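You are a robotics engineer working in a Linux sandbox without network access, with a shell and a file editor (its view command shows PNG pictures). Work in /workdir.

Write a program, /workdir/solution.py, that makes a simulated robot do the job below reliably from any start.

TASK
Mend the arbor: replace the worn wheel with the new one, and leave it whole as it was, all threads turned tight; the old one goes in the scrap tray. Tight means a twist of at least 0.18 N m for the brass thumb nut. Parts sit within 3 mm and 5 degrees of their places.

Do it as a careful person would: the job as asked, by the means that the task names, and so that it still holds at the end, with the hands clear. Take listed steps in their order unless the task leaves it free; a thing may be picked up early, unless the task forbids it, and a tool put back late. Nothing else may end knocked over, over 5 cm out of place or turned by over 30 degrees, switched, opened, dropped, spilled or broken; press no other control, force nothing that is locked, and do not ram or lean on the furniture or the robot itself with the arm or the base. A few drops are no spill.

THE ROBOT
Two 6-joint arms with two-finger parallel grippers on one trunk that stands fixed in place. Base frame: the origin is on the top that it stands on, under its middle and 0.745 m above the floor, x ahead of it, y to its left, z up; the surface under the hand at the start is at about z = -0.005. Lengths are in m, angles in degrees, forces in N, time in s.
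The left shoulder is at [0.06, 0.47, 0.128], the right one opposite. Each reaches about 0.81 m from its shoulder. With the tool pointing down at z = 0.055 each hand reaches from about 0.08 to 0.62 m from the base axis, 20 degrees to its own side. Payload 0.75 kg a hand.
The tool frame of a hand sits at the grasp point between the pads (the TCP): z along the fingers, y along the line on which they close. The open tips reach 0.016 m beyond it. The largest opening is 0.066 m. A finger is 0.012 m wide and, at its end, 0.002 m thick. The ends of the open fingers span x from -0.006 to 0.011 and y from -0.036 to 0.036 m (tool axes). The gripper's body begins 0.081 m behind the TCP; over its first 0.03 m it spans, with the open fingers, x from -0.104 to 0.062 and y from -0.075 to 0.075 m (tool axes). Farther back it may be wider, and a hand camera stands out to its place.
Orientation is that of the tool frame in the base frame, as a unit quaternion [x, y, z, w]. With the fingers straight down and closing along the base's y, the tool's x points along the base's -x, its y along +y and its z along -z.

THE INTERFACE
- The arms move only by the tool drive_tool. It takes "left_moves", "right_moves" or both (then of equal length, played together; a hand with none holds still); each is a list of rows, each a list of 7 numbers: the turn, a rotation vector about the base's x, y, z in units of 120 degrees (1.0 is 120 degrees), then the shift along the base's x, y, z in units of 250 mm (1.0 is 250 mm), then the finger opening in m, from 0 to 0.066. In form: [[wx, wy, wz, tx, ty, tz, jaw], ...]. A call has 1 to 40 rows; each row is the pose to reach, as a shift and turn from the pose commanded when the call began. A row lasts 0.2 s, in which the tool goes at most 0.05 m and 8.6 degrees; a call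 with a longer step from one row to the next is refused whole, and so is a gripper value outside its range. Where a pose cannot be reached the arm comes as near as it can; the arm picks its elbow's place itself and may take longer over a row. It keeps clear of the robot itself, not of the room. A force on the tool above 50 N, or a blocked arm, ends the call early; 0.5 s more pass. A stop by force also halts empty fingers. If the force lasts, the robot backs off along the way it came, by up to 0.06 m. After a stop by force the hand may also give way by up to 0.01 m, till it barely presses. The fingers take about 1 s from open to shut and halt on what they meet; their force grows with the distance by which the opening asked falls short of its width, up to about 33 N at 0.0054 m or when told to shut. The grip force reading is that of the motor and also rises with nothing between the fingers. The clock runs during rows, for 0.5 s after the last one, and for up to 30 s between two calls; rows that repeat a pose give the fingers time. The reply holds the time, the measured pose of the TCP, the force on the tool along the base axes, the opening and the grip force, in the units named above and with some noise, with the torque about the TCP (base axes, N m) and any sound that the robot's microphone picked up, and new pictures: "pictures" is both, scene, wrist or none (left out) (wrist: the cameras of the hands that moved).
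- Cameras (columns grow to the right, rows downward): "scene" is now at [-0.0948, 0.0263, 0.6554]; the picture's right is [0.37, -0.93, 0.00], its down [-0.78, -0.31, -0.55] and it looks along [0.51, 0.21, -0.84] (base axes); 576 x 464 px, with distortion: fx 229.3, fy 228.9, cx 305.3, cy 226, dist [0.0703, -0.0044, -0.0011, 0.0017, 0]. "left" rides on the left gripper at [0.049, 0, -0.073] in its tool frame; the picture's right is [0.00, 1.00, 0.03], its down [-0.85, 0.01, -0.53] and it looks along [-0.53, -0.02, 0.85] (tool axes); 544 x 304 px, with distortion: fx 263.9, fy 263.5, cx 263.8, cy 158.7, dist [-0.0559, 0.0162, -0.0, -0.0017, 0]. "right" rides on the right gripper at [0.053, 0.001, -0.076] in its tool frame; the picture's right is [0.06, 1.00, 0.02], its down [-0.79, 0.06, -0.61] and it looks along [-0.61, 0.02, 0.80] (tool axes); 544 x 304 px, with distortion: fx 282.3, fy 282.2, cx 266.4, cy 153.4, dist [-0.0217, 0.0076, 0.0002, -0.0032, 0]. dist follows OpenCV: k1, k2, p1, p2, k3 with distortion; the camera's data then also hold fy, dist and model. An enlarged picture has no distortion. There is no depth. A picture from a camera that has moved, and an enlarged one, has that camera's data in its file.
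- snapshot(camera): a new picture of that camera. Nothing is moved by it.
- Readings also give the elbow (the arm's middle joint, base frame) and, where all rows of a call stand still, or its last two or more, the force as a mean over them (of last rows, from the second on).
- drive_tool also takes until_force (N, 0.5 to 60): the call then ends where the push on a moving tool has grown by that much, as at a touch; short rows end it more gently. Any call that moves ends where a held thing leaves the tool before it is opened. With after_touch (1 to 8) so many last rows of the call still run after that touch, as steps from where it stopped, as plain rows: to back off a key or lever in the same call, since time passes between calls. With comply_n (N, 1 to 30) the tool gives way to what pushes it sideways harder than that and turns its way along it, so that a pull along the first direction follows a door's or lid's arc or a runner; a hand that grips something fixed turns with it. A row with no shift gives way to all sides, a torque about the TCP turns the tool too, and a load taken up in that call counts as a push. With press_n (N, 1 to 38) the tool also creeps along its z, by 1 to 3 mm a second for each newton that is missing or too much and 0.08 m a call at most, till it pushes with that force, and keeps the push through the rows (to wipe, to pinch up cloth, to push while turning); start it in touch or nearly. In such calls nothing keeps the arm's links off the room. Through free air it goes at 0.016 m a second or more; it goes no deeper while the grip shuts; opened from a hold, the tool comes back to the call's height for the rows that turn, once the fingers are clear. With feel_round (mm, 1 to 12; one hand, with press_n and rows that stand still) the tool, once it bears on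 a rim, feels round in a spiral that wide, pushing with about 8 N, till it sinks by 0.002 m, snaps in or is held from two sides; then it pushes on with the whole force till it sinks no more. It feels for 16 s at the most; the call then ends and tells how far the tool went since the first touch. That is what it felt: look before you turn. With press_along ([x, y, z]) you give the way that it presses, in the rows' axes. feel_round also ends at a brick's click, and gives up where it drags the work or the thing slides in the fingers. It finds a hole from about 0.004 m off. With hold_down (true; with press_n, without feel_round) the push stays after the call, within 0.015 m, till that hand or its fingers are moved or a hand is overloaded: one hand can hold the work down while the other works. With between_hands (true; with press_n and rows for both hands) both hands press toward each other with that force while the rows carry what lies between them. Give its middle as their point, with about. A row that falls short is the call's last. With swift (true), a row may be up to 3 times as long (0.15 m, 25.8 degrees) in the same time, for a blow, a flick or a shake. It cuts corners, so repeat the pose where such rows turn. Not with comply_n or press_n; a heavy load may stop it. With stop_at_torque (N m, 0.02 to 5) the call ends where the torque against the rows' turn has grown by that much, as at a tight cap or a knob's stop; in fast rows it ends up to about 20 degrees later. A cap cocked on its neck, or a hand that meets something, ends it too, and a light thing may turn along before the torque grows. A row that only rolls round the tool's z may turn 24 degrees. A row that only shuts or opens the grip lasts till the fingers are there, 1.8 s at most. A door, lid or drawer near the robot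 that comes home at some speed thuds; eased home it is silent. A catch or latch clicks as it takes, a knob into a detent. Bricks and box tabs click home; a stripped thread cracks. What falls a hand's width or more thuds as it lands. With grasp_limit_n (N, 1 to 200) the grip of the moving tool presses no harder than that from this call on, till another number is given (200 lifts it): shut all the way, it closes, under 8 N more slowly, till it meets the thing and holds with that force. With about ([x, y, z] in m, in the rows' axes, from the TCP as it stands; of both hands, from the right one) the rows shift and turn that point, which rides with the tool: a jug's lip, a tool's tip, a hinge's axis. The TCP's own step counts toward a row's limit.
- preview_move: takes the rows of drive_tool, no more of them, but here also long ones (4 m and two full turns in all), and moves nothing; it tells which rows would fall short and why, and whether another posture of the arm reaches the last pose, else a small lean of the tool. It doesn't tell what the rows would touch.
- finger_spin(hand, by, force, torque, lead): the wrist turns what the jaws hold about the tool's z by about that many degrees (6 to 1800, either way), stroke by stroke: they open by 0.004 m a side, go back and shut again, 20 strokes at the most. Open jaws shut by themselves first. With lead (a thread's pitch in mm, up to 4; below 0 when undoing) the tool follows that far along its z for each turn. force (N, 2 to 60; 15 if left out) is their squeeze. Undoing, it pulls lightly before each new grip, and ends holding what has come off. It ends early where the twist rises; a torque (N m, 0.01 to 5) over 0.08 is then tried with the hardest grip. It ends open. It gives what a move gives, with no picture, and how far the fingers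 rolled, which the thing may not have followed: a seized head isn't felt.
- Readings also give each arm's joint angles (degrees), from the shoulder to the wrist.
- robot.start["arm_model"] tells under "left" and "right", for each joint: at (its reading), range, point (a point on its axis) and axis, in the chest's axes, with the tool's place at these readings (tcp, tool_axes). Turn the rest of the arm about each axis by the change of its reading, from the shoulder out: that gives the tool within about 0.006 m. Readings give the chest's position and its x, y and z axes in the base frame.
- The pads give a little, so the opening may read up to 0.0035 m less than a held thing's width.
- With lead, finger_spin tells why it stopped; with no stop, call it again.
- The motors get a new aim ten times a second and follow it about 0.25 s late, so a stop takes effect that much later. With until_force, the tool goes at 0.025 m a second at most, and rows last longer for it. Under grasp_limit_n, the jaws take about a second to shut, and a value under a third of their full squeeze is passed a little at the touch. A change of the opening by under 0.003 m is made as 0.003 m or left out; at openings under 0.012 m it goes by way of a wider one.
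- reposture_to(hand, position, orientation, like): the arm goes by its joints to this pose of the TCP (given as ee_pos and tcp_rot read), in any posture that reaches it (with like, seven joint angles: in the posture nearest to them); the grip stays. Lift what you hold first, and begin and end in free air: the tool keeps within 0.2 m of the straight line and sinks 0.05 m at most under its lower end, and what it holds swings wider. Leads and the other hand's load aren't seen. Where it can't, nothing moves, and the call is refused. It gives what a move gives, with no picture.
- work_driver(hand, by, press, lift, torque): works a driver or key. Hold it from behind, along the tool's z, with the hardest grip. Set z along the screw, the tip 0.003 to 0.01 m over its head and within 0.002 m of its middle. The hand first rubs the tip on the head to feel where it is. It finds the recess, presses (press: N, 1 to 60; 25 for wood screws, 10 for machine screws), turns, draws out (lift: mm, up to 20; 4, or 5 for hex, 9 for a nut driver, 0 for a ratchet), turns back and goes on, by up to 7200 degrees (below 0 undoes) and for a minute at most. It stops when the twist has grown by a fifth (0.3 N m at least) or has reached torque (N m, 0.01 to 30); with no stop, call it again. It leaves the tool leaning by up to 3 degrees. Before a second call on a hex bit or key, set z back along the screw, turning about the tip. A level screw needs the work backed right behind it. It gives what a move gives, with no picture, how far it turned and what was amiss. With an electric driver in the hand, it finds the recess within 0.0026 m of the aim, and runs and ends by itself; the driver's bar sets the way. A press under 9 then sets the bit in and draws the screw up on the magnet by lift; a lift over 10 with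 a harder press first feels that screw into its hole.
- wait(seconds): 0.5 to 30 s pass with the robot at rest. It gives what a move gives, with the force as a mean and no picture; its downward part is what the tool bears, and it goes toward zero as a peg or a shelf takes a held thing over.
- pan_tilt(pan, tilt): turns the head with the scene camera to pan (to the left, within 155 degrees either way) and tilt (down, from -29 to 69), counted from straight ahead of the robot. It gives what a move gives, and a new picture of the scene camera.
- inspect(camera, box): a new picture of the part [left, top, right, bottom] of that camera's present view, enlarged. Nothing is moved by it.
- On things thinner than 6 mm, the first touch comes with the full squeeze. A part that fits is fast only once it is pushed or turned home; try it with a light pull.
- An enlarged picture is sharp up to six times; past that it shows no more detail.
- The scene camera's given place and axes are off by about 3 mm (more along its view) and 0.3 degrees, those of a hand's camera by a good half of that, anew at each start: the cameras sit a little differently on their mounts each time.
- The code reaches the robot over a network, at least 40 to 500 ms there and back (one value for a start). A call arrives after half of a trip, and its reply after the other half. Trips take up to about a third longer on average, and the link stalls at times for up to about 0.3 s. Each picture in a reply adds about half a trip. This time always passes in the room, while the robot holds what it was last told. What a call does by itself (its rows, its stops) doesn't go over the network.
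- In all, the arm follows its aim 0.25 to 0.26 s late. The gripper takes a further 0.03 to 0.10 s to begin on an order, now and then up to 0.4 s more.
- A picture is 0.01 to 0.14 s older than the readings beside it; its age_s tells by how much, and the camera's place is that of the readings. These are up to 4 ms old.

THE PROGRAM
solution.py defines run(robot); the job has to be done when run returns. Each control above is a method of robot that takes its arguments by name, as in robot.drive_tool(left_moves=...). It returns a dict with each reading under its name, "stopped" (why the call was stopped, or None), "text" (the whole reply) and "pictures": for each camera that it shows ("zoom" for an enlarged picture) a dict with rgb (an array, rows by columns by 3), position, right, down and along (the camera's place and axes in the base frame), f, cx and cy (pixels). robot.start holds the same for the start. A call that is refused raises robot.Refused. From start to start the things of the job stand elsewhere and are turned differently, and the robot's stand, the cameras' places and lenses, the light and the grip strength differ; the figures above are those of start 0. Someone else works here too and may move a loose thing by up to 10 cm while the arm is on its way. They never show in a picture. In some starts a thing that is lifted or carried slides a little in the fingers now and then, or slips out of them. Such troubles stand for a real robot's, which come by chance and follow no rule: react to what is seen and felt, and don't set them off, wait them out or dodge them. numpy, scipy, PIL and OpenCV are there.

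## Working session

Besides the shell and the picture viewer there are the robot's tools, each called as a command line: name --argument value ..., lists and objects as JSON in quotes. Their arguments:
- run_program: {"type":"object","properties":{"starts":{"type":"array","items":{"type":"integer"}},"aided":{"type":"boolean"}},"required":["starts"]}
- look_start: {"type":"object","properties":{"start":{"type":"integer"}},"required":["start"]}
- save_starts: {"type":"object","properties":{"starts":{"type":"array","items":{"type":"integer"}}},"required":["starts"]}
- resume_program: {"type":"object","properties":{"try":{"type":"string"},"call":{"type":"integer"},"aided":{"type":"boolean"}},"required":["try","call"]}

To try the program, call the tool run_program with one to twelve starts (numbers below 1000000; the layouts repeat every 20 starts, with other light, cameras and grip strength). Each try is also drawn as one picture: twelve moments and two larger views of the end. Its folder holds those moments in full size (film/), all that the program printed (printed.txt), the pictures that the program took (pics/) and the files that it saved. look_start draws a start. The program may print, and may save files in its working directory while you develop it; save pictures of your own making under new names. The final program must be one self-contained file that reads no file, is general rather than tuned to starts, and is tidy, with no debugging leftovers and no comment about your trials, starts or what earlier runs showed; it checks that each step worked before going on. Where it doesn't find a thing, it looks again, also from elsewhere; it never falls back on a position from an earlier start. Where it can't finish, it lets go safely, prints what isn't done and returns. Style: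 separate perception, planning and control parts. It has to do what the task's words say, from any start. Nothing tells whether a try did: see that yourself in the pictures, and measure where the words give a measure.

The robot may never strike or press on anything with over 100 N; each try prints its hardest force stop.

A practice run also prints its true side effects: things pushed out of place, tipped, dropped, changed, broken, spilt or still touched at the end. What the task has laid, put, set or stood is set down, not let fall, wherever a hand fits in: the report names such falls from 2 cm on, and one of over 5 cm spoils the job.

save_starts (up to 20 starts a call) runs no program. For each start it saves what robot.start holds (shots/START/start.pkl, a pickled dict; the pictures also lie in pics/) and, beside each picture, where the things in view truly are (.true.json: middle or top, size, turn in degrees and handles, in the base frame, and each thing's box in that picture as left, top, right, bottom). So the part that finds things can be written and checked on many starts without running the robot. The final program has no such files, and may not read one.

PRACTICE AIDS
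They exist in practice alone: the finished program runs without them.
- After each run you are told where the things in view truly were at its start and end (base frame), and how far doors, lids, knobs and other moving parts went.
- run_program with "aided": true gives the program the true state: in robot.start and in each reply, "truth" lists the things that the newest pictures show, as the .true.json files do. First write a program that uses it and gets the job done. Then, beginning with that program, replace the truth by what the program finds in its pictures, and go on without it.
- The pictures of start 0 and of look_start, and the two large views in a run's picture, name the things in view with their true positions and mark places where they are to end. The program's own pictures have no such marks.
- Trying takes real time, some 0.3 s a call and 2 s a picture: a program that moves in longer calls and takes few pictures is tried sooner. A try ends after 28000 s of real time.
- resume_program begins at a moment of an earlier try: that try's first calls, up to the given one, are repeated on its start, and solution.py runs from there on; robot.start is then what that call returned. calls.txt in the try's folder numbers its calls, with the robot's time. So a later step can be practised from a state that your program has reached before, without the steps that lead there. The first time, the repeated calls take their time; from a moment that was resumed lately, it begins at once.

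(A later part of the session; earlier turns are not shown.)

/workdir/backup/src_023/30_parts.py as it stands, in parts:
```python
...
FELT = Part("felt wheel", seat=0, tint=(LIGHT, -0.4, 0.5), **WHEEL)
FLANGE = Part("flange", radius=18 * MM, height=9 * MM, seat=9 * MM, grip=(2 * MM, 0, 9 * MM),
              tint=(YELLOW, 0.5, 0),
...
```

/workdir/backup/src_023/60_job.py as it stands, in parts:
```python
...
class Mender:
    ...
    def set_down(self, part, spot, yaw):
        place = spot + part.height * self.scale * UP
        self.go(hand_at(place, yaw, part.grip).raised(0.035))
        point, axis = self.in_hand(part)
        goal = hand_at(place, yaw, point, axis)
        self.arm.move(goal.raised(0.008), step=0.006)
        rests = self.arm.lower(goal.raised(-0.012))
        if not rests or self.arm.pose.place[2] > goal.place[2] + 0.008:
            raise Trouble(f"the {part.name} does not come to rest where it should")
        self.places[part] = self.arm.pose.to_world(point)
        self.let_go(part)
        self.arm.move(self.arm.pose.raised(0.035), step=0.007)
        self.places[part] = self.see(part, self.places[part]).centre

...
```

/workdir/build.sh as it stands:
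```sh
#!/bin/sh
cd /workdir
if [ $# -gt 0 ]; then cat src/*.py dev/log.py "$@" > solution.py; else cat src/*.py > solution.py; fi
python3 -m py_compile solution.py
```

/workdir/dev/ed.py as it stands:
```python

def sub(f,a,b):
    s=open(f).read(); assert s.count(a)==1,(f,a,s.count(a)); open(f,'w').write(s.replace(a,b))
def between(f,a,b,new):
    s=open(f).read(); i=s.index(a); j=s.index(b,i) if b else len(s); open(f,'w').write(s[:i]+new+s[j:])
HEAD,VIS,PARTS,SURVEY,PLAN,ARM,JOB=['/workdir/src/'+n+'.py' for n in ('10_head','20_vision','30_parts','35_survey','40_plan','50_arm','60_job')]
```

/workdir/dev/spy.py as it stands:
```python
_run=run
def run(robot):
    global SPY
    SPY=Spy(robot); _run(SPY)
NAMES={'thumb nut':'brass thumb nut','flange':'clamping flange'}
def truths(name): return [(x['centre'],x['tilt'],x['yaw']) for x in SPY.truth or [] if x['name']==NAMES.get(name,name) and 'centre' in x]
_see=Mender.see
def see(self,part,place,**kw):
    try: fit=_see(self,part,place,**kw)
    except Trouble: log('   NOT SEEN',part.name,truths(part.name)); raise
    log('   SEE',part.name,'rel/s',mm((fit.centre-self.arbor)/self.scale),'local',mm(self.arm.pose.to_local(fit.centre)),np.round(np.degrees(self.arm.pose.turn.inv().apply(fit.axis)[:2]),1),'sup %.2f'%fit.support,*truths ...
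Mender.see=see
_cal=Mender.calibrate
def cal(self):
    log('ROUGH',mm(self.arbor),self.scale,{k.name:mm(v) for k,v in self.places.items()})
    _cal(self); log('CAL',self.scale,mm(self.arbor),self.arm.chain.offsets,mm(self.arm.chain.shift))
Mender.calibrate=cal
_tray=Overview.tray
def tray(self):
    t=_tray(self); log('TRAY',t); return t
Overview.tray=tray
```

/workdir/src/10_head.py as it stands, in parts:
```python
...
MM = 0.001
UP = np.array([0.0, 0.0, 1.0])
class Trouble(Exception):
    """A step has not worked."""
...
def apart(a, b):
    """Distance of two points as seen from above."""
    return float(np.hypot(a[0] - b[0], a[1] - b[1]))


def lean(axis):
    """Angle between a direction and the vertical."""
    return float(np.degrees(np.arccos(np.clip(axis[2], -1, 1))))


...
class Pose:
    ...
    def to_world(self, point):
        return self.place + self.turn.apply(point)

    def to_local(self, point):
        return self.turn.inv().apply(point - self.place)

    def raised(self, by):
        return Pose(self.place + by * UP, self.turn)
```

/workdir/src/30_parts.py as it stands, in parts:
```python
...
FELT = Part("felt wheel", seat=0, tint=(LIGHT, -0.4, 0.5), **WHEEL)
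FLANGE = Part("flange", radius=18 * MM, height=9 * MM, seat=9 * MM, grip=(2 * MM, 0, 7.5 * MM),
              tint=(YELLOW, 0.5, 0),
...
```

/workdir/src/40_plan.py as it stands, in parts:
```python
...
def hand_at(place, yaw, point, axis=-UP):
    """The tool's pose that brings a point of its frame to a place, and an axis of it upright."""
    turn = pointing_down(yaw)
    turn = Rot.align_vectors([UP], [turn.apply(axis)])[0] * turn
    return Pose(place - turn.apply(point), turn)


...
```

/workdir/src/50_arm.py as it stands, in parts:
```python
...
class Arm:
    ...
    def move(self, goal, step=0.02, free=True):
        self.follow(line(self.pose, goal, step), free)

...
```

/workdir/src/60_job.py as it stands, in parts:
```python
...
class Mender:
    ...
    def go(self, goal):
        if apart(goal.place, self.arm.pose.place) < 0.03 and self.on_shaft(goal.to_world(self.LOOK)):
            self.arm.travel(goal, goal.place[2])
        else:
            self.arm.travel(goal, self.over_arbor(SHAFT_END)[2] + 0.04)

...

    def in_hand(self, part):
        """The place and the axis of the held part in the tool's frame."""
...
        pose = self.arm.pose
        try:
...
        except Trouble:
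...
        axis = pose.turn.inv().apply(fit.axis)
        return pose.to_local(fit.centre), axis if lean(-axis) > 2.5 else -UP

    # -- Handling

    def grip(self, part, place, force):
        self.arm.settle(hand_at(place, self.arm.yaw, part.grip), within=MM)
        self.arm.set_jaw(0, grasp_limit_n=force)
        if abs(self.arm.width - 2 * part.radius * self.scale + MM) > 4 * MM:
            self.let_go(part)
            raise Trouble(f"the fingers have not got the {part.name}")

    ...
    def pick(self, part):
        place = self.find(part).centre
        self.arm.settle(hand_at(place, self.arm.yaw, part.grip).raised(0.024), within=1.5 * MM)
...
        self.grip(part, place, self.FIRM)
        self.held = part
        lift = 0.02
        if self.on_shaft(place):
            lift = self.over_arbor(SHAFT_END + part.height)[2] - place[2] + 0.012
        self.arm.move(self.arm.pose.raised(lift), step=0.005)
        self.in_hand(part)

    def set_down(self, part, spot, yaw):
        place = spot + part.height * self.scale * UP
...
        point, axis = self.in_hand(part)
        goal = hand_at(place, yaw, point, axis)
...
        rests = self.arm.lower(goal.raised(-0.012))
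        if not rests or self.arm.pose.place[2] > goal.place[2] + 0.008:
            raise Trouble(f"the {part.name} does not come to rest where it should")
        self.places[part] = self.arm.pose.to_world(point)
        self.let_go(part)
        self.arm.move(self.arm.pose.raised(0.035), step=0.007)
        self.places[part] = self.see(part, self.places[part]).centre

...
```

```bash
cd /workdir && cat > /tmp/e.py <<'EOF'
exec(open('/workdir/dev/ed.py').read())
sub(PARTS,"seat=9 * MM, grip=(2 * MM, 0, 9 * MM),","seat=9 * MM, grip=(2 * MM, 0, 7.5 * MM),")
between(JOB,"    def in_hand(self, part):","    # -- Handling",'''    def in_hand(self, part):
        """The place and the axis of the held part in the tool's frame."""
        if self.arm.width < part.radius:
            raise Trouble(f"the {part.name} has slipped out of the fingers")
        pose = self.arm.pose
        try:
            fit = self.see(part, pose.to_world(part.grip) - 3 * MM * UP, tilt=5)
        except Trouble:
            return part.grip, -UP
        axis = pose.turn.inv().apply(fit.axis)
        return pose.to_local(fit.centre), axis if lean(-axis) > 2.5 else -UP

''')
sub(JOB,'''        self.grip(part, place, self.FIRM)
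        self.held = part''','''        if apart(self.see(part, place).centre, place) > 3 * MM:
            raise Trouble(f"the {part.name} has moved")
        self.grip(part, place, self.FIRM)
        self.held = part''')
sub(JOB,"        self.arm.move(goal.raised(0.008), step=0.006)\n","        self.arm.move(goal.raised(0.025), step=0.006)\n")
sub(JOB,"self.go(hand_at(place, yaw, part.grip).raised(0.035))","self.go(hand_at(place, yaw, part.grip).raised(0.04))")
EOF
python3 /tmp/e.py && ./build.sh dev/spy.py && cat dev/log.py | head -70
```

```text
# ---- dev logging
import builtins, pickle
np.set_printoptions(precision=4,suppress=True,linewidth=200)
_LOG=open('log.txt','w'); _VIEWS=[]; _N=[0]
def log(*a): builtins.print('[%d]'%_N[0],*a,file=_LOG,flush=True)
def print(*a): builtins.print(*a); log('PRINT',*a)
def mm(v): return np.round(np.array(v)*1000,1)
class Spy:
    def __init__(s,r): s.r=r; s.start=r.start; s.Refused=r.Refused; s.truth=r.start.get('truth')
    def __getattr__(s,n):
        def call(**kw):
            o=getattr(s.r,n)(**kw); _N[0]+=1
            if o.get('truth'): s.truth=o['truth']
            extra=[l for l in o['text'].split('\n') if not l.startswith(('left_','right_','chest','head pan','clock','left joints','right joints')) and 'has an f' not in l]
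            if 'left_ee_pos' in o:
                log(' ',n.replace('drive_tool','d'),*[(len(v) if k.endswith('moves') else '%s=%s'%(k,v)) for k,v in kw.items()],'t',o['clock'],mm(o['left_ee_pos']),'F',o['left_contact_force'],'M',o['left_torque'],'w',o['left_width'],o['left_grasp_force'],'J6',o['left_joint angles'][-1],'STOP '+str(o['stopped'])[:90] if o['stopped'] else '',*[e[:150] for e in extra if not e.startswith('stopped')])
            return o
        return call
_locate=locate
def locate(view,body,centre,axis=UP,**kw):
    fit=_locate(view,body,centre,axis,**kw)
    k=len(_VIEWS); _VIEWS.append(0)
    log('fit',k,'at',mm(fit.centre),'off',mm(fit.centre-centre),'tilt',np.round(np.degrees(fit.axis[:2]),2),'sup %.2f'%fit.support)
    im=view.rgb.copy()
    for p in outline(view,body,fit.centre,fit.axis)[1][::2]: im[int(round(p[1])),int(round(p[0]))]=(0,255,0)
    cv2.imwrite('fit%03d.jpg'%k,im[...,::-1],[cv2.IMWRITE_JPEG_QUALITY,93])
    pickle.dump(dict(png=cv2.imencode('.png',view.rgb)[1],clear=cv2.imencode('.png',view.clear)[1],origin=view.origin,axes=view.axes,lens=view.lens,dist=view.dist,body=body.__dict__,centre=centre,axis=axis,kw=kw,fit=fit.__dict__,call=_N[0]),open('fit%03d.pkl'%k,'wb'))
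    return fit
_follow=Arm.follow
def follow(self,poses,free=True):
    ok=_follow(self,poses,free); log('     goal',mm(poses[-1].place),'err',mm(self.pose.place-poses[-1].place),np.round((self.pose.turn*poses[-1].turn.inv()).as_rotvec(degrees=True),1)); return ok
Arm.follow=follow
```

run_program --starts '[100,101,102,103,104,105,106,107,108,109,110,111]' --aided true

```text
start 100: the program ran to its end; ended at 930 s after 546 calls; force stops 0; side effects: none; picture: runs/024_start100/film.png
truly, at the start (base frame, m): new wheel middle [0.067, 0.313, 0.005], turned 158.0 degrees; felt wheel middle [0.136, 0.094, 0.086], turned -77.0 degrees; clamping flange middle [0.136, 0.094, 0.1], turned -77.0 degrees; brass thumb nut middle [0.136, 0.094, 0.114], turned -77.0 degrees; worn wheel middle [0.136, 0.094, 0.066], turned -77.0 degrees; scrap tray top [0.184, 0.226, -0.001], turned 88.0 degrees; arbor leaflet middle [0.402, 0.28, 0.127], turned -77.0 degrees; gear shifter middle [0.289, -0.437, 0.002], turned -77.0 degrees; brass bell middle [0.401, -0.42, 0.015], turned -56.0 degrees; scrap tray middle [0.184, 0.226, 0.009], turned -92.0 degrees; blue bar end middle [0.195, -0.406, 0.007], turned -50.0 degrees; lock ring middle [0.322, -0.341, 0.0], turned -80.0 degrees; brake lever middle [0.385, -0.27, 0.049], turned -110.0 degrees; lock ring middle [0.25, -0.243, 0.0], turned -68.0 degrees; handlebar leaflet middle [0.54, -0.244, 0.127], turned -77.0 degrees; rubber grip middle [0.294, -0.033, 0.044], turned -82.0 degrees
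truly, at the end (base frame, m): new wheel middle [0.136, 0.093, 0.066], turned 161.0 degrees; felt wheel middle [0.136, 0.094, 0.086], turned -71.0 degrees; clamping flange middle [0.136, 0.094, 0.1], turned -71.0 degrees; brass thumb nut middle [0.136, 0.094, 0.114], turned -143.0 degrees; worn wheel middle [0.189, 0.225, 0.009], turned -37.0 degrees; scrap tray top [0.185, 0.224, -0.001], turned 88.0 degrees; arbor leaflet middle [0.402, 0.28, 0.127], turned -77.0 degrees; gear shifter middle [0.289, -0.437, 0.002], turned -77.0 degrees; brass bell middle [0.401, -0.42, 0.015], turned -56.0 degrees; blue bar end middle [0.195, -0.406, 0.007], turned -50.0 degrees; lock ring middle [0.322, -0.341, 0.0], turned -80.0 degrees; scrap tray middle [0.185, 0.224, 0.009], turned -92.0 degrees; brake lever middle [0.385, -0.27, 0.049], turned -110.0 degrees; arbor shaft middle [0.136, 0.094, 0.063], turned -79.0 degrees; lock ring middle [0.25, -0.243, 0.0], turned -68.0 degrees; handlebar leaflet middle [0.54, -0.244, 0.127], turned -77.0 degrees
find the things
calibrate the arm
take off the thumb nut
  stopped in row 5 (left hand): the held thing left the tool; the commanded pose is now the measured one; trying again
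take off the flange
take off the felt wheel
put the worn wheel in the scrap tray
fit the new wheel
fit the felt wheel
fit the flange
fit the thumb nut
tighten the thumb nut
  with a twist of 0.38 N m
take the hand clear
The arbor is mended.

start 101: the program ran to its end; ended at 715 s after 541 calls; force stops 0; side effects: none; picture: runs/024_start101/film.png
truly, at the start (base frame, m): new wheel middle [0.115, 0.278, 0.007], turned 16.0 degrees; felt wheel middle [0.244, 0.149, 0.08], turned -86.0 degrees; clamping flange middle [0.244, 0.149, 0.093], turned -86.0 degrees; brass thumb nut middle [0.244, 0.149, 0.109], turned -90.0 degrees; worn wheel middle [0.244, 0.149, 0.063], turned -86.0 degrees; scrap tray top [0.305, 0.254, 0.002], turned 86.0 degrees; gear shifter middle [0.32, -0.414, 0.006], turned -89.0 degrees; brass bell middle [0.427, -0.399, 0.019], turned -143.0 degrees; blue bar end middle [0.235, -0.329, 0.011], turned -110.0 degrees; lock ring middle [0.328, -0.315, 0.004], turned -45.0 degrees; scrap tray middle [0.305, 0.254, 0.011], turned -94.0 degrees; arbor leaflet middle [0.545, 0.285, 0.128], turned -84.0 degrees; brake lever middle [0.409, -0.199, 0.053], turned -52.0 degrees; lock ring middle [0.333, -0.188, 0.004], turned -97.0 degrees; handlebar leaflet middle [0.594, -0.245, 0.128], turned -86.0 degrees
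truly, at the end (base frame, m): new wheel middle [0.244, 0.15, 0.063], turned 35.0 degrees; felt wheel middle [0.244, 0.15, 0.08], turned -88.0 degrees; clamping flange middle [0.244, 0.149, 0.093], turned -83.0 degrees; brass thumb nut middle [0.244, 0.149, 0.106], turned 155.0 degrees; worn wheel middle [0.309, 0.254, 0.011], turned 14.0 degrees; scrap tray top [0.305, 0.254, 0.002], turned 86.0 degrees; gear shifter middle [0.32, -0.414, 0.006], turned -89.0 degrees; scrap tray middle [0.305, 0.254, 0.011], turned -94.0 degrees; arbor shaft middle [0.244, 0.149, 0.06], turned -87.0 degrees; brass bell middle [0.427, -0.399, 0.019], turned -143.0 degrees; blue bar end middle [0.235, -0.329, 0.011], turned -110.0 degrees; lock ring middle [0.328, -0.315, 0.004], turned -45.0 degrees; arbor leaflet middle [0.545, 0.285, 0.128], turned -84.0 degrees; brake lever middle [0.409, -0.199, 0.053], turned -52.0 degrees; lock ring middle [0.333, -0.188, 0.004], turned -97.0 degrees; handlebar leaflet middle [0.594, -0.245, 0.128], turned -86.0 degrees
find the things
calibrate the arm
take off the thumb nut
take off the flange
take off the felt wheel
put the worn wheel in the scrap tray
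fit the new wheel
fit the felt wheel
fit the flange
fit the thumb nut
tighten the thumb nut
  with a twist of 0.42 N m
take the hand clear
The arbor is mended.

start 102: the program ran to its end; ended at 898 s after 540 calls; force stops 0; side effects: none; picture: runs/024_start102/film.png
truly, at the start (base frame, m): new wheel middle [0.108, 0.207, 0.006], turned 134.0 degrees; felt wheel middle [0.291, 0.053, 0.081], turned -95.0 degrees; clamping flange middle [0.291, 0.053, 0.095], turned -95.0 degrees; brass thumb nut middle [0.291, 0.053, 0.11], turned 86.0 degrees; worn wheel middle [0.291, 0.053, 0.063], turned -95.0 degrees; scrap tray top [0.362, 0.238, 0.0], turned -140.0 degrees; rubber grip middle [0.393, -0.094, 0.041], turned -50.0 degrees; end plug middle [0.296, -0.098, 0.007], turned 120.0 degrees; scrap tray middle [0.362, 0.238, 0.009], turned 40.0 degrees; arbor leaflet middle [0.597, 0.244, 0.138], turned -100.0 degrees; lock ring middle [0.275, -0.31, 0.001], turned -90.0 degrees; vee block middle [0.234, 0.592, 0.016], turned -105.0 degrees; handlebar leaflet middle [0.572, -0.393, 0.138], turned -95.0 degrees; brake lever middle [0.412, -0.413, 0.045], turned -86.0 degrees
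truly, at the end (base frame, m): new wheel middle [0.291, 0.052, 0.063], turned 129.0 degrees; felt wheel middle [0.291, 0.053, 0.081], turned -97.0 degrees; clamping flange middle [0.291, 0.052, 0.094], turned -98.0 degrees; brass thumb nut middle [0.291, 0.052, 0.108], turned -163.0 degrees; worn wheel middle [0.363, 0.235, 0.009], turned -129.0 degrees; scrap tray top [0.362, 0.238, 0.0], turned -140.0 degrees; blue bar end middle [0.229, -0.413, 0.007], turned -130.0 degrees; lock ring middle [0.275, -0.31, 0.001], turned -90.0 degrees; lock ring middle [0.337, -0.439, 0.001], turned -41.0 degrees; brake lever middle [0.412, -0.413, 0.045], turned -86.0 degrees; gear shifter middle [0.29, -0.503, 0.003], turned -96.0 degrees; scrap tray middle [0.362, 0.238, 0.009], turned 40.0 degrees; brass bell middle [0.357, -0.532, 0.015], turned -96.0 degrees; vee block middle [0.234, 0.592, 0.016], turned -105.0 degrees; handlebar leaflet middle [0.572, -0.393, 0.138], turned -95.0 degrees; spacer pillar middle [0.166, 0.605, 0.02], turned -137.0 degrees
find the things
calibrate the arm
take off the thumb nut
take off the flange
take off the felt wheel
put the worn wheel in the scrap tray
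fit the new wheel
fit the felt wheel
fit the flange
fit the thumb nut
tighten the thumb nut
  with a twist of 0.59 N m
take the hand clear
The arbor is mended.

start 103: the program ran to its end; ended at 808 s after 551 calls; force stops 0; side effects: none; picture: runs/024_start103/film.png
truly, at the start (base frame, m): new wheel middle [0.375, 0.037, 0.002], turned -72.0 degrees; felt wheel middle [0.301, 0.089, 0.071], turned -88.0 degrees; clamping flange middle [0.301, 0.089, 0.084], turned -88.0 degrees; brass thumb nut middle [0.301, 0.089, 0.098], turned -166.0 degrees; worn wheel middle [0.301, 0.089, 0.055], turned -88.0 degrees; scrap tray top [0.172, 0.262, -0.003], turned -140.0 degrees; scrap tray middle [0.172, 0.262, 0.006], turned 40.0 degrees; gear shifter middle [0.354, -0.518, 0.0], turned -94.0 degrees; blue bar end middle [0.215, -0.393, 0.005], turned -126.0 degrees; brass bell middle [0.441, -0.471, 0.013], turned -100.0 degrees; brake lever middle [0.43, -0.355, 0.044], turned -85.0 degrees; lock ring middle [0.358, -0.339, -0.002], turned -145.0 degrees; arbor leaflet middle [0.572, 0.222, 0.137], turned -89.0 degrees; lock ring middle [0.305, -0.28, -0.002], turned -60.0 degrees; spacer pillar middle [0.152, 0.57, 0.018], turned -130.0 degrees; handlebar leaflet middle [0.635, -0.318, 0.137], turned -88.0 degrees
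truly, at the end (base frame, m): new wheel middle [0.301, 0.089, 0.055], turned 37.0 degrees; felt wheel middle [0.301, 0.089, 0.071], turned -92.0 degrees; clamping flange middle [0.301, 0.089, 0.084], turned -92.0 degrees; brass thumb nut middle [0.301, 0.089, 0.096], turned -69.0 degrees; worn wheel middle [0.166, 0.257, 0.006], turned -126.0 degrees; scrap tray top [0.172, 0.262, -0.003], turned -140.0 degrees; gear shifter middle [0.354, -0.518, 0.0], turned -94.0 degrees; blue bar end middle [0.215, -0.393, 0.005], turned -126.0 degrees; brass bell middle [0.441, -0.471, 0.013], turned -100.0 degrees; scrap tray middle [0.172, 0.262, 0.006], turned 40.0 degrees; brake lever middle [0.43, -0.355, 0.044], turned -85.0 degrees; lock ring middle [0.358, -0.339, -0.002], turned -145.0 degrees; lock ring middle [0.305, -0.28, -0.002], turned -60.0 degrees; spacer pillar middle [0.152, 0.57, 0.018], turned -130.0 degrees; arbor shaft middle [0.301, 0.089, 0.052], turned -89.0 degrees; arbor leaflet middle [0.572, 0.222, 0.137], turned -89.0 degrees
find the things
calibrate the arm
take off the thumb nut
take off the flange
take off the felt wheel
put the worn wheel in the scrap tray
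fit the new wheel
fit the felt wheel
fit the flange
fit the thumb nut
tighten the thumb nut
  with a twist of 0.34 N m
take the hand clear
The arbor is mended.

start 104: the program ran to its end; ended at 589 s after 483 calls; force stops 0; side effects: none; picture: runs/024_start104/film.png
truly, at the start (base frame, m): new wheel middle [0.225, 0.074, 0.002], turned 18.0 degrees; felt wheel middle [0.29, 0.155, 0.079], turned -87.0 degrees; clamping flange middle [0.29, 0.155, 0.093], turned -87.0 degrees; brass thumb nut middle [0.29, 0.155, 0.109], turned 27.0 degrees; worn wheel middle [0.29, 0.155, 0.061], turned -87.0 degrees; scrap tray top [0.236, 0.302, -0.003], turned 86.0 degrees; arbor leaflet middle [0.513, 0.376, 0.136], turned -81.0 degrees; scrap tray middle [0.236, 0.302, 0.006], turned -94.0 degrees; gear shifter middle [0.377, -0.385, -0.001], turned -51.0 degrees; blue bar end middle [0.244, -0.336, 0.004], turned -96.0 degrees; brass bell middle [0.47, -0.348, 0.011], turned -109.0 degrees; spacer pillar middle [0.133, 0.634, 0.019], turned -46.0 degrees; vee block middle [0.194, 0.671, 0.009], turned -87.0 degrees; lock ring middle [0.329, -0.249, -0.003], turned -95.0 degrees; brake lever middle [0.451, -0.257, 0.043], turned -86.0 degrees; lock ring middle [0.375, -0.217, -0.003], turned -41.0 degrees
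truly, at the end (base frame, m): new wheel middle [0.289, 0.155, 0.061], turned 51.0 degrees; felt wheel middle [0.289, 0.155, 0.079], turned -90.0 degrees; clamping flange middle [0.29, 0.155, 0.093], turned -89.0 degrees; brass thumb nut middle [0.29, 0.155, 0.107], turned 39.0 degrees; worn wheel middle [0.239, 0.299, 0.006], turned -82.0 degrees; scrap tray top [0.236, 0.301, -0.003], turned 86.0 degrees; scrap tray middle [0.236, 0.301, 0.006], turned -94.0 degrees; arbor shaft middle [0.29, 0.155, 0.058], turned -88.0 degrees; arbor leaflet middle [0.513, 0.376, 0.136], turned -81.0 degrees; gear shifter middle [0.377, -0.385, -0.001], turned -51.0 degrees; blue bar end middle [0.244, -0.336, 0.004], turned -96.0 degrees; brass bell middle [0.47, -0.348, 0.011], turned -109.0 degrees; lock ring middle [0.329, -0.249, -0.003], turned -95.0 degrees; brake lever middle [0.451, -0.257, 0.043], turned -86.0 degrees; lock ring middle [0.375, -0.217, -0.003], turned -41.0 degrees; spacer pillar middle [0.133, 0.634, 0.019], turned -46.0 degrees
find the things
calibrate the arm
take off the thumb nut
take off the flange
take off the felt wheel
put the worn wheel in the scrap tray
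fit the new wheel
fit the felt wheel
fit the flange
fit the thumb nut
tighten the thumb nut
  with a twist of 0.38 N m
take the hand clear
The arbor is mended.

start 105: the program ran to its end; ended at 697 s after 463 calls; force stops 0; side effects: none; picture: runs/024_start105/film.png
truly, at the start (base frame, m): new wheel middle [0.193, 0.278, 0.003], turned 90.0 degrees; felt wheel middle [0.274, 0.131, 0.084], turned -95.0 degrees; clamping flange middle [0.274, 0.131, 0.098], turned -95.0 degrees; brass thumb nut middle [0.274, 0.131, 0.115], turned -53.0 degrees; worn wheel middle [0.274, 0.131, 0.064], turned -95.0 degrees; scrap tray top [0.398, 0.282, -0.003], turned 76.0 degrees; brass bell middle [0.373, -0.407, 0.014], turned -130.0 degrees; gear shifter middle [0.253, -0.394, 0.0], turned -154.0 degrees; scrap tray middle [0.398, 0.282, 0.007], turned -104.0 degrees; lock ring middle [0.319, -0.304, -0.001], turned -143.0 degrees; vee block middle [0.274, 0.641, 0.011], turned -90.0 degrees; brake lever middle [0.419, -0.29, 0.047], turned -87.0 degrees; arbor leaflet middle [0.593, 0.256, 0.127], turned -91.0 degrees; handlebar leaflet middle [0.556, -0.315, 0.127], turned -95.0 degrees; spacer pillar middle [0.2, 0.652, 0.02], turned -97.0 degrees; blue bar end middle [0.165, -0.295, 0.005], turned -152.0 degrees
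truly, at the end (base frame, m): new wheel middle [0.275, 0.131, 0.064], turned 63.0 degrees; felt wheel middle [0.274, 0.131, 0.083], turned -91.0 degrees; clamping flange middle [0.275, 0.132, 0.098], turned -97.0 degrees; brass thumb nut middle [0.274, 0.131, 0.123], turned 40.0 degrees; worn wheel middle [0.398, 0.281, 0.007], turned 84.0 degrees; scrap tray top [0.398, 0.282, -0.003], turned 76.0 degrees; brass bell middle [0.373, -0.407, 0.014], turned -130.0 degrees; gear shifter middle [0.253, -0.394, 0.0], turned -154.0 degrees; arbor shaft middle [0.274, 0.131, 0.061], turned -95.0 degrees; scrap tray middle [0.398, 0.282, 0.007], turned -104.0 degrees; lock ring middle [0.319, -0.304, -0.001], turned -143.0 degrees; brake lever middle [0.419, -0.29, 0.047], turned -87.0 degrees; handlebar leaflet middle [0.556, -0.315, 0.127], turned -95.0 degrees; blue bar end middle [0.165, -0.295, 0.005], turned -152.0 degrees; lock ring middle [0.305, -0.242, -0.001], turned -52.0 degrees; arbor leaflet middle [0.593, 0.256, 0.127], turned -91.0 degrees
find the things
calibrate the arm
take off the thumb nut
take off the flange
take off the felt wheel
put the worn wheel in the scrap tray
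  stopped in row 8 (left hand): the held thing left the tool; the commanded pose is now the measured one; trying again
fit the new wheel
fit the felt wheel
fit the flange
fit the thumb nut
  stopped in row 6 (left hand): the held thing left the tool; the commanded pose is now the measured one; trying again
  stopped in row 1 (left hand): the held thing left the tool; the commanded pose is now the measured one; trying again
  the thumb nut does not sit in its place; trying again
Stopped: the end of the shaft is not where it should be. Not done: fit the thumb nut; tighten the thumb nut; take the hand clear.

start 106: the program ran to its end; ended at 712 s after 499 calls; force stops 0; side effects: none; picture: runs/024_start106/film.png
truly, at the start (base frame, m): new wheel middle [0.156, 0.152, 0.008], turned -115.0 degrees; felt wheel middle [0.235, 0.136, 0.088], turned -82.0 degrees; clamping flange middle [0.235, 0.136, 0.102], turned -82.0 degrees; brass thumb nut middle [0.235, 0.136, 0.116], turned -82.0 degrees; worn wheel middle [0.235, 0.136, 0.069], turned -82.0 degrees; scrap tray top [0.296, 0.287, 0.003], turned -109.0 degrees; arbor leaflet middle [0.485, 0.402, 0.13], turned -74.0 degrees; gear shifter middle [0.354, -0.465, 0.005], turned -83.0 degrees; blue bar end middle [0.214, -0.356, 0.01], turned -65.0 degrees; brass bell middle [0.412, -0.36, 0.017], turned -112.0 degrees; lock ring middle [0.264, -0.328, 0.004], turned -67.0 degrees; scrap tray middle [0.296, 0.287, 0.013], turned 71.0 degrees; lock ring middle [0.275, -0.263, 0.004], turned -37.0 degrees; brake lever middle [0.457, -0.25, 0.048], turned -39.0 degrees; handlebar leaflet middle [0.607, -0.238, 0.13], turned -82.0 degrees
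truly, at the end (base frame, m): new wheel middle [0.236, 0.136, 0.069], turned -130.0 degrees; felt wheel middle [0.235, 0.136, 0.088], turned -34.0 degrees; clamping flange middle [0.235, 0.136, 0.102], turned -81.0 degrees; brass thumb nut middle [0.235, 0.136, 0.116], turned 78.0 degrees; worn wheel middle [0.298, 0.284, 0.013], turned -176.0 degrees; scrap tray top [0.296, 0.287, 0.003], turned -109.0 degrees; gear shifter middle [0.354, -0.465, 0.005], turned -83.0 degrees; scrap tray middle [0.296, 0.287, 0.013], turned 71.0 degrees; arbor leaflet middle [0.485, 0.402, 0.13], turned -74.0 degrees; blue bar end middle [0.214, -0.356, 0.01], turned -65.0 degrees; brass bell middle [0.412, -0.36, 0.017], turned -112.0 degrees; arbor shaft middle [0.235, 0.136, 0.066], turned -84.0 degrees; lock ring middle [0.264, -0.328, 0.004], turned -67.0 degrees; lock ring middle [0.275, -0.263, 0.004], turned -37.0 degrees; brake lever middle [0.457, -0.25, 0.048], turned -39.0 degrees; handlebar leaflet middle [0.607, -0.238, 0.13], turned -82.0 degrees
find the things
calibrate the arm
take off the thumb nut
take off the flange
take off the felt wheel
put the worn wheel in the scrap tray
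fit the new wheel
fit the felt wheel
fit the flange
fit the thumb nut
tighten the thumb nut
  with a twist of 0.40 N m
take the hand clear
The arbor is mended.

start 107: the program ran to its end; ended at 738 s after 469 calls; force stops 0; side effects: none; picture: runs/024_start107/film.png
truly, at the start (base frame, m): new wheel middle [0.255, 0.212, 0.003], turned 56.0 degrees; felt wheel middle [0.291, 0.098, 0.073], turned -83.0 degrees; clamping flange middle [0.291, 0.098, 0.085], turned -83.0 degrees; brass thumb nut middle [0.291, 0.098, 0.1], turned 137.0 degrees; worn wheel middle [0.291, 0.098, 0.056], turned -83.0 degrees; scrap tray top [0.36, 0.295, -0.002], turned 86.0 degrees; blue bar end middle [0.275, -0.391, 0.006], turned -116.0 degrees; scrap tray middle [0.36, 0.295, 0.008], turned -94.0 degrees; gear shifter middle [0.406, -0.462, 0.001], turned -87.0 degrees; arbor shaft middle [0.291, 0.098, 0.053], turned -83.0 degrees; lock ring middle [0.357, -0.351, -0.001], turned -31.0 degrees; lock ring middle [0.427, -0.365, -0.001], turned -113.0 degrees; brass bell middle [0.496, -0.439, 0.014], turned -57.0 degrees; arbor leaflet middle [0.574, 0.221, 0.123], turned -79.0 degrees; brake lever middle [0.42, -0.247, 0.046], turned -24.0 degrees; vee block middle [0.182, 0.586, 0.012], turned -45.0 degrees
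truly, at the end (base frame, m): new wheel middle [0.291, 0.098, 0.056], turned 25.0 degrees; felt wheel middle [0.291, 0.098, 0.073], turned -85.0 degrees; clamping flange middle [0.291, 0.098, 0.085], turned -85.0 degrees; brass thumb nut middle [0.291, 0.098, 0.097], turned -10.0 degrees; worn wheel middle [0.364, 0.294, 0.007], turned -163.0 degrees; scrap tray top [0.36, 0.295, -0.002], turned 86.0 degrees; blue bar end middle [0.275, -0.391, 0.006], turned -116.0 degrees; gear shifter middle [0.406, -0.462, 0.001], turned -87.0 degrees; scrap tray middle [0.36, 0.295, 0.008], turned -94.0 degrees; lock ring middle [0.357, -0.351, -0.001], turned -31.0 degrees; lock ring middle [0.427, -0.365, -0.001], turned -113.0 degrees; brass bell middle [0.496, -0.439, 0.014], turned -57.0 degrees; arbor shaft middle [0.291, 0.098, 0.053], turned -84.0 degrees; vee block middle [0.182, 0.586, 0.012], turned -45.0 degrees; brake lever middle [0.42, -0.247, 0.046], turned -24.0 degrees; arbor leaflet middle [0.574, 0.221, 0.123], turned -79.0 degrees
find the things
calibrate the arm
take off the thumb nut
take off the flange
take off the felt wheel
put the worn wheel in the scrap tray
fit the new wheel
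fit the felt wheel
fit the flange
fit the thumb nut
tighten the thumb nut
  with a twist of 0.42 N m
take the hand clear
The arbor is mended.

start 108: the program ran to its end; ended at 745 s after 558 calls; force stops 0; side effects: none; picture: runs/024_start108/film.png
truly, at the start (base frame, m): new wheel middle [0.059, 0.289, 0.003], turned -63.0 degrees; felt wheel middle [0.203, 0.119, 0.08], turned -86.0 degrees; clamping flange middle [0.203, 0.119, 0.094], turned -86.0 degrees; brass thumb nut middle [0.203, 0.119, 0.107], turned -86.0 degrees; worn wheel middle [0.203, 0.119, 0.062], turned -86.0 degrees; scrap tray top [0.207, 0.261, -0.002], turned 91.0 degrees; gear shifter middle [0.293, -0.458, 0.001], turned -90.0 degrees; brass bell middle [0.354, -0.381, 0.015], turned -60.0 degrees; arbor leaflet middle [0.492, 0.306, 0.128], turned -88.0 degrees; lock ring middle [0.281, -0.343, -0.001], turned -97.0 degrees; scrap tray middle [0.207, 0.261, 0.006], turned -89.0 degrees; arbor shaft middle [0.203, 0.119, 0.059], turned -86.0 degrees; brake lever middle [0.347, -0.236, 0.049], turned -125.0 degrees; blue bar end middle [0.166, -0.298, 0.006], turned -74.0 degrees; handlebar leaflet middle [0.549, -0.279, 0.128], turned -86.0 degrees; lock ring middle [0.228, -0.253, -0.001], turned -59.0 degrees
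truly, at the end (base frame, m): new wheel middle [0.203, 0.119, 0.062], turned -75.0 degrees; felt wheel middle [0.203, 0.119, 0.08], turned -89.0 degrees; clamping flange middle [0.203, 0.119, 0.094], turned -59.0 degrees; brass thumb nut middle [0.203, 0.119, 0.107], turned 54.0 degrees; worn wheel middle [0.212, 0.26, 0.007], turned -63.0 degrees; scrap tray top [0.207, 0.261, -0.002], turned 91.0 degrees; gear shifter middle [0.293, -0.458, 0.001], turned -90.0 degrees; brass bell middle [0.354, -0.381, 0.015], turned -60.0 degrees; arbor leaflet middle [0.492, 0.306, 0.128], turned -88.0 degrees; scrap tray middle [0.207, 0.261, 0.006], turned -89.0 degrees; lock ring middle [0.281, -0.343, -0.001], turned -97.0 degrees; arbor shaft middle [0.203, 0.119, 0.059], turned -87.0 degrees; brake lever middle [0.347, -0.236, 0.049], turned -125.0 degrees; blue bar end middle [0.166, -0.298, 0.006], turned -74.0 degrees; handlebar leaflet middle [0.549, -0.279, 0.128], turned -86.0 degrees; lock ring middle [0.228, -0.253, -0.001], turned -59.0 degrees
find the things
calibrate the arm
take off the thumb nut
take off the flange
take off the felt wheel
put the worn wheel in the scrap tray
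fit the new wheel
fit the felt wheel
fit the flange
  the fingers have not got the flange; trying again
fit the thumb nut
tighten the thumb nut
  with a twist of 0.43 N m
take the hand clear
The arbor is mended.

start 109: the program ran to its end; ended at 706 s after 501 calls; force stops 0; side effects: none; picture: runs/024_start109/film.png
truly, at the start (base frame, m): new wheel middle [0.15, 0.274, 0.004], turned 32.0 degrees; felt wheel middle [0.229, 0.12, 0.082], turned -88.0 degrees; clamping flange middle [0.229, 0.12, 0.096], turned -88.0 degrees; brass thumb nut middle [0.229, 0.12, 0.112], turned 109.0 degrees; worn wheel middle [0.229, 0.12, 0.063], turned -88.0 degrees; scrap tray top [0.295, 0.239, -0.002], turned -90.0 degrees; gear shifter middle [0.287, -0.469, 0.002], turned -89.0 degrees; brass bell middle [0.361, -0.377, 0.016], turned -92.0 degrees; lock ring middle [0.308, -0.33, 0.0], turned -142.0 degrees; blue bar end middle [0.204, -0.309, 0.007], turned -73.0 degrees; scrap tray middle [0.295, 0.239, 0.007], turned 90.0 degrees; brake lever middle [0.412, -0.273, 0.051], turned -98.0 degrees; arbor leaflet middle [0.512, 0.148, 0.122], turned -80.0 degrees; handlebar leaflet middle [0.566, -0.285, 0.122], turned -88.0 degrees; lock ring middle [0.333, -0.231, 0.0], turned -66.0 degrees; vee block middle [0.195, 0.643, 0.011], turned -77.0 degrees
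truly, at the end (base frame, m): new wheel middle [0.229, 0.12, 0.063], turned 13.0 degrees; felt wheel middle [0.229, 0.12, 0.082], turned -91.0 degrees; clamping flange middle [0.229, 0.12, 0.096], turned -91.0 degrees; brass thumb nut middle [0.229, 0.12, 0.109], turned 66.0 degrees; worn wheel middle [0.294, 0.24, 0.008], turned -68.0 degrees; scrap tray top [0.296, 0.239, -0.002], turned -90.0 degrees; gear shifter middle [0.287, -0.469, 0.002], turned -89.0 degrees; brass bell middle [0.361, -0.377, 0.016], turned -92.0 degrees; scrap tray middle [0.296, 0.239, 0.007], turned 90.0 degrees; lock ring middle [0.308, -0.33, 0.0], turned -142.0 degrees; arbor shaft middle [0.229, 0.12, 0.06], turned -89.0 degrees; blue bar end middle [0.204, -0.309, 0.007], turned -73.0 degrees; brake lever middle [0.412, -0.273, 0.051], turned -98.0 degrees; handlebar leaflet middle [0.566, -0.285, 0.122], turned -88.0 degrees; lock ring middle [0.333, -0.231, 0.0], turned -66.0 degrees; arbor leaflet middle [0.512, 0.148, 0.122], turned -80.0 degrees
find the things
calibrate the arm
take off the thumb nut
take off the flange
take off the felt wheel
put the worn wheel in the scrap tray
fit the new wheel
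fit the felt wheel
fit the flange
fit the thumb nut
tighten the thumb nut
  with a twist of 0.44 N m
take the hand clear
The arbor is mended.

start 110: the program ran to its end; ended at 669 s after 538 calls; force stops 0; side effects: none; picture: runs/024_start110/film.png
truly, at the start (base frame, m): new wheel middle [0.092, 0.244, 0.0], turned -28.0 degrees; felt wheel middle [0.166, 0.092, 0.072], turned -89.0 degrees; clamping flange middle [0.166, 0.092, 0.085], turned -89.0 degrees; brass thumb nut middle [0.166, 0.092, 0.099], turned -128.0 degrees; worn wheel middle [0.166, 0.092, 0.055], turned -89.0 degrees; scrap tray top [0.295, 0.189, -0.005], turned 88.0 degrees; arbor leaflet middle [0.463, 0.267, 0.12], turned -91.0 degrees; brass bell middle [0.281, -0.478, 0.01], turned -51.0 degrees; brake lever middle [0.278, -0.353, 0.04], turned -97.0 degrees; gear shifter middle [0.189, -0.462, -0.002], turned -100.0 degrees; handlebar leaflet middle [0.492, -0.323, 0.12], turned -89.0 degrees; lock ring middle [0.204, -0.363, -0.004], turned -89.0 degrees; scrap tray middle [0.295, 0.189, 0.004], turned -92.0 degrees; blue bar end middle [0.124, -0.332, 0.002], turned -63.0 degrees; lock ring middle [0.169, -0.3, -0.004], turned -55.0 degrees; vee block middle [0.143, 0.621, 0.008], turned -90.0 degrees
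truly, at the end (base frame, m): new wheel middle [0.166, 0.092, 0.055], turned -45.0 degrees; felt wheel middle [0.166, 0.092, 0.072], turned -90.0 degrees; clamping flange middle [0.166, 0.092, 0.085], turned 149.0 degrees; brass thumb nut middle [0.166, 0.092, 0.098], turned -119.0 degrees; worn wheel middle [0.292, 0.191, 0.004], turned -148.0 degrees; scrap tray top [0.295, 0.189, -0.005], turned 88.0 degrees; brass bell middle [0.281, -0.478, 0.01], turned -51.0 degrees; brake lever middle [0.278, -0.353, 0.04], turned -97.0 degrees; arbor leaflet middle [0.463, 0.267, 0.12], turned -91.0 degrees; gear shifter middle [0.189, -0.462, -0.002], turned -100.0 degrees; handlebar leaflet middle [0.492, -0.323, 0.12], turned -89.0 degrees; lock ring middle [0.204, -0.363, -0.004], turned -89.0 degrees; scrap tray middle [0.295, 0.189, 0.004], turned -92.0 degrees; blue bar end middle [0.124, -0.332, 0.002], turned -63.0 degrees; lock ring middle [0.169, -0.3, -0.004], turned -55.0 degrees; arbor shaft middle [0.166, 0.092, 0.052], turned -90.0 degrees
find the things
calibrate the arm
take off the thumb nut
take off the flange
take off the felt wheel
put the worn wheel in the scrap tray
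fit the new wheel
fit the felt wheel
fit the flange
  the flange is not where it should be; trying again
fit the thumb nut
tighten the thumb nut
  with a twist of 0.38 N m
take the hand clear
The arbor is mended.

start 111: the program ran to its end; ended at 938 s after 573 calls; force stops 0; side effects: none; picture: runs/024_start111/film.png
truly, at the start (base frame, m): new wheel middle [0.303, 0.118, 0.002], turned -63.0 degrees; felt wheel middle [0.287, 0.015, 0.079], turned -99.0 degrees; clamping flange middle [0.287, 0.015, 0.092], turned -99.0 degrees; brass thumb nut middle [0.287, 0.015, 0.106], turned 60.0 degrees; worn wheel middle [0.287, 0.015, 0.06], turned -99.0 degrees; scrap tray top [0.414, 0.256, -0.004], turned -31.0 degrees; arbor shaft middle [0.287, 0.015, 0.057], turned -99.0 degrees; rubber grip middle [0.406, -0.179, 0.037], turned -60.0 degrees; end plug middle [0.253, -0.147, 0.003], turned 38.0 degrees; scrap tray middle [0.414, 0.256, 0.005], turned 149.0 degrees; arbor leaflet middle [0.603, 0.165, 0.116], turned -106.0 degrees; lock ring middle [0.31, -0.382, -0.003], turned -60.0 degrees; brake lever middle [0.373, -0.417, 0.042], turned -110.0 degrees; blue bar end middle [0.185, -0.413, 0.004], turned -77.0 degrees; vee block middle [0.328, 0.541, 0.011], turned -103.0 degrees; handlebar leaflet middle [0.536, -0.45, 0.116], turned -99.0 degrees
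truly, at the end (base frame, m): new wheel middle [0.287, 0.015, 0.06], turned -169.0 degrees; felt wheel middle [0.287, 0.015, 0.078], turned -101.0 degrees; clamping flange middle [0.287, 0.015, 0.092], turned -101.0 degrees; brass thumb nut middle [0.287, 0.015, 0.106], turned -126.0 degrees; worn wheel middle [0.411, 0.252, 0.006], turned -111.0 degrees; scrap tray top [0.415, 0.254, -0.004], turned -31.0 degrees; lock ring middle [0.31, -0.382, -0.003], turned -60.0 degrees; brake lever middle [0.373, -0.417, 0.042], turned -110.0 degrees; blue bar end middle [0.185, -0.413, 0.004], turned -77.0 degrees; lock ring middle [0.256, -0.464, -0.003], turned -127.0 degrees; brass bell middle [0.347, -0.511, 0.011], turned -90.0 degrees; rubber grip middle [0.406, -0.179, 0.037], turned -60.0 degrees; vee block middle [0.328, 0.541, 0.011], turned -103.0 degrees; scrap tray middle [0.415, 0.254, 0.005], turned 149.0 degrees; end plug middle [0.253, -0.147, 0.003], turned 38.0 degrees; handlebar leaflet middle [0.536, -0.45, 0.116], turned -99.0 degrees
find the things
calibrate the arm
take off the thumb nut
take off the flange
take off the felt wheel
put the worn wheel in the scrap tray
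fit the new wheel
fit the felt wheel
fit the flange
fit the thumb nut
tighten the thumb nut
  with a twist of 0.52 N m
take the hand clear
The arbor is mended.
```

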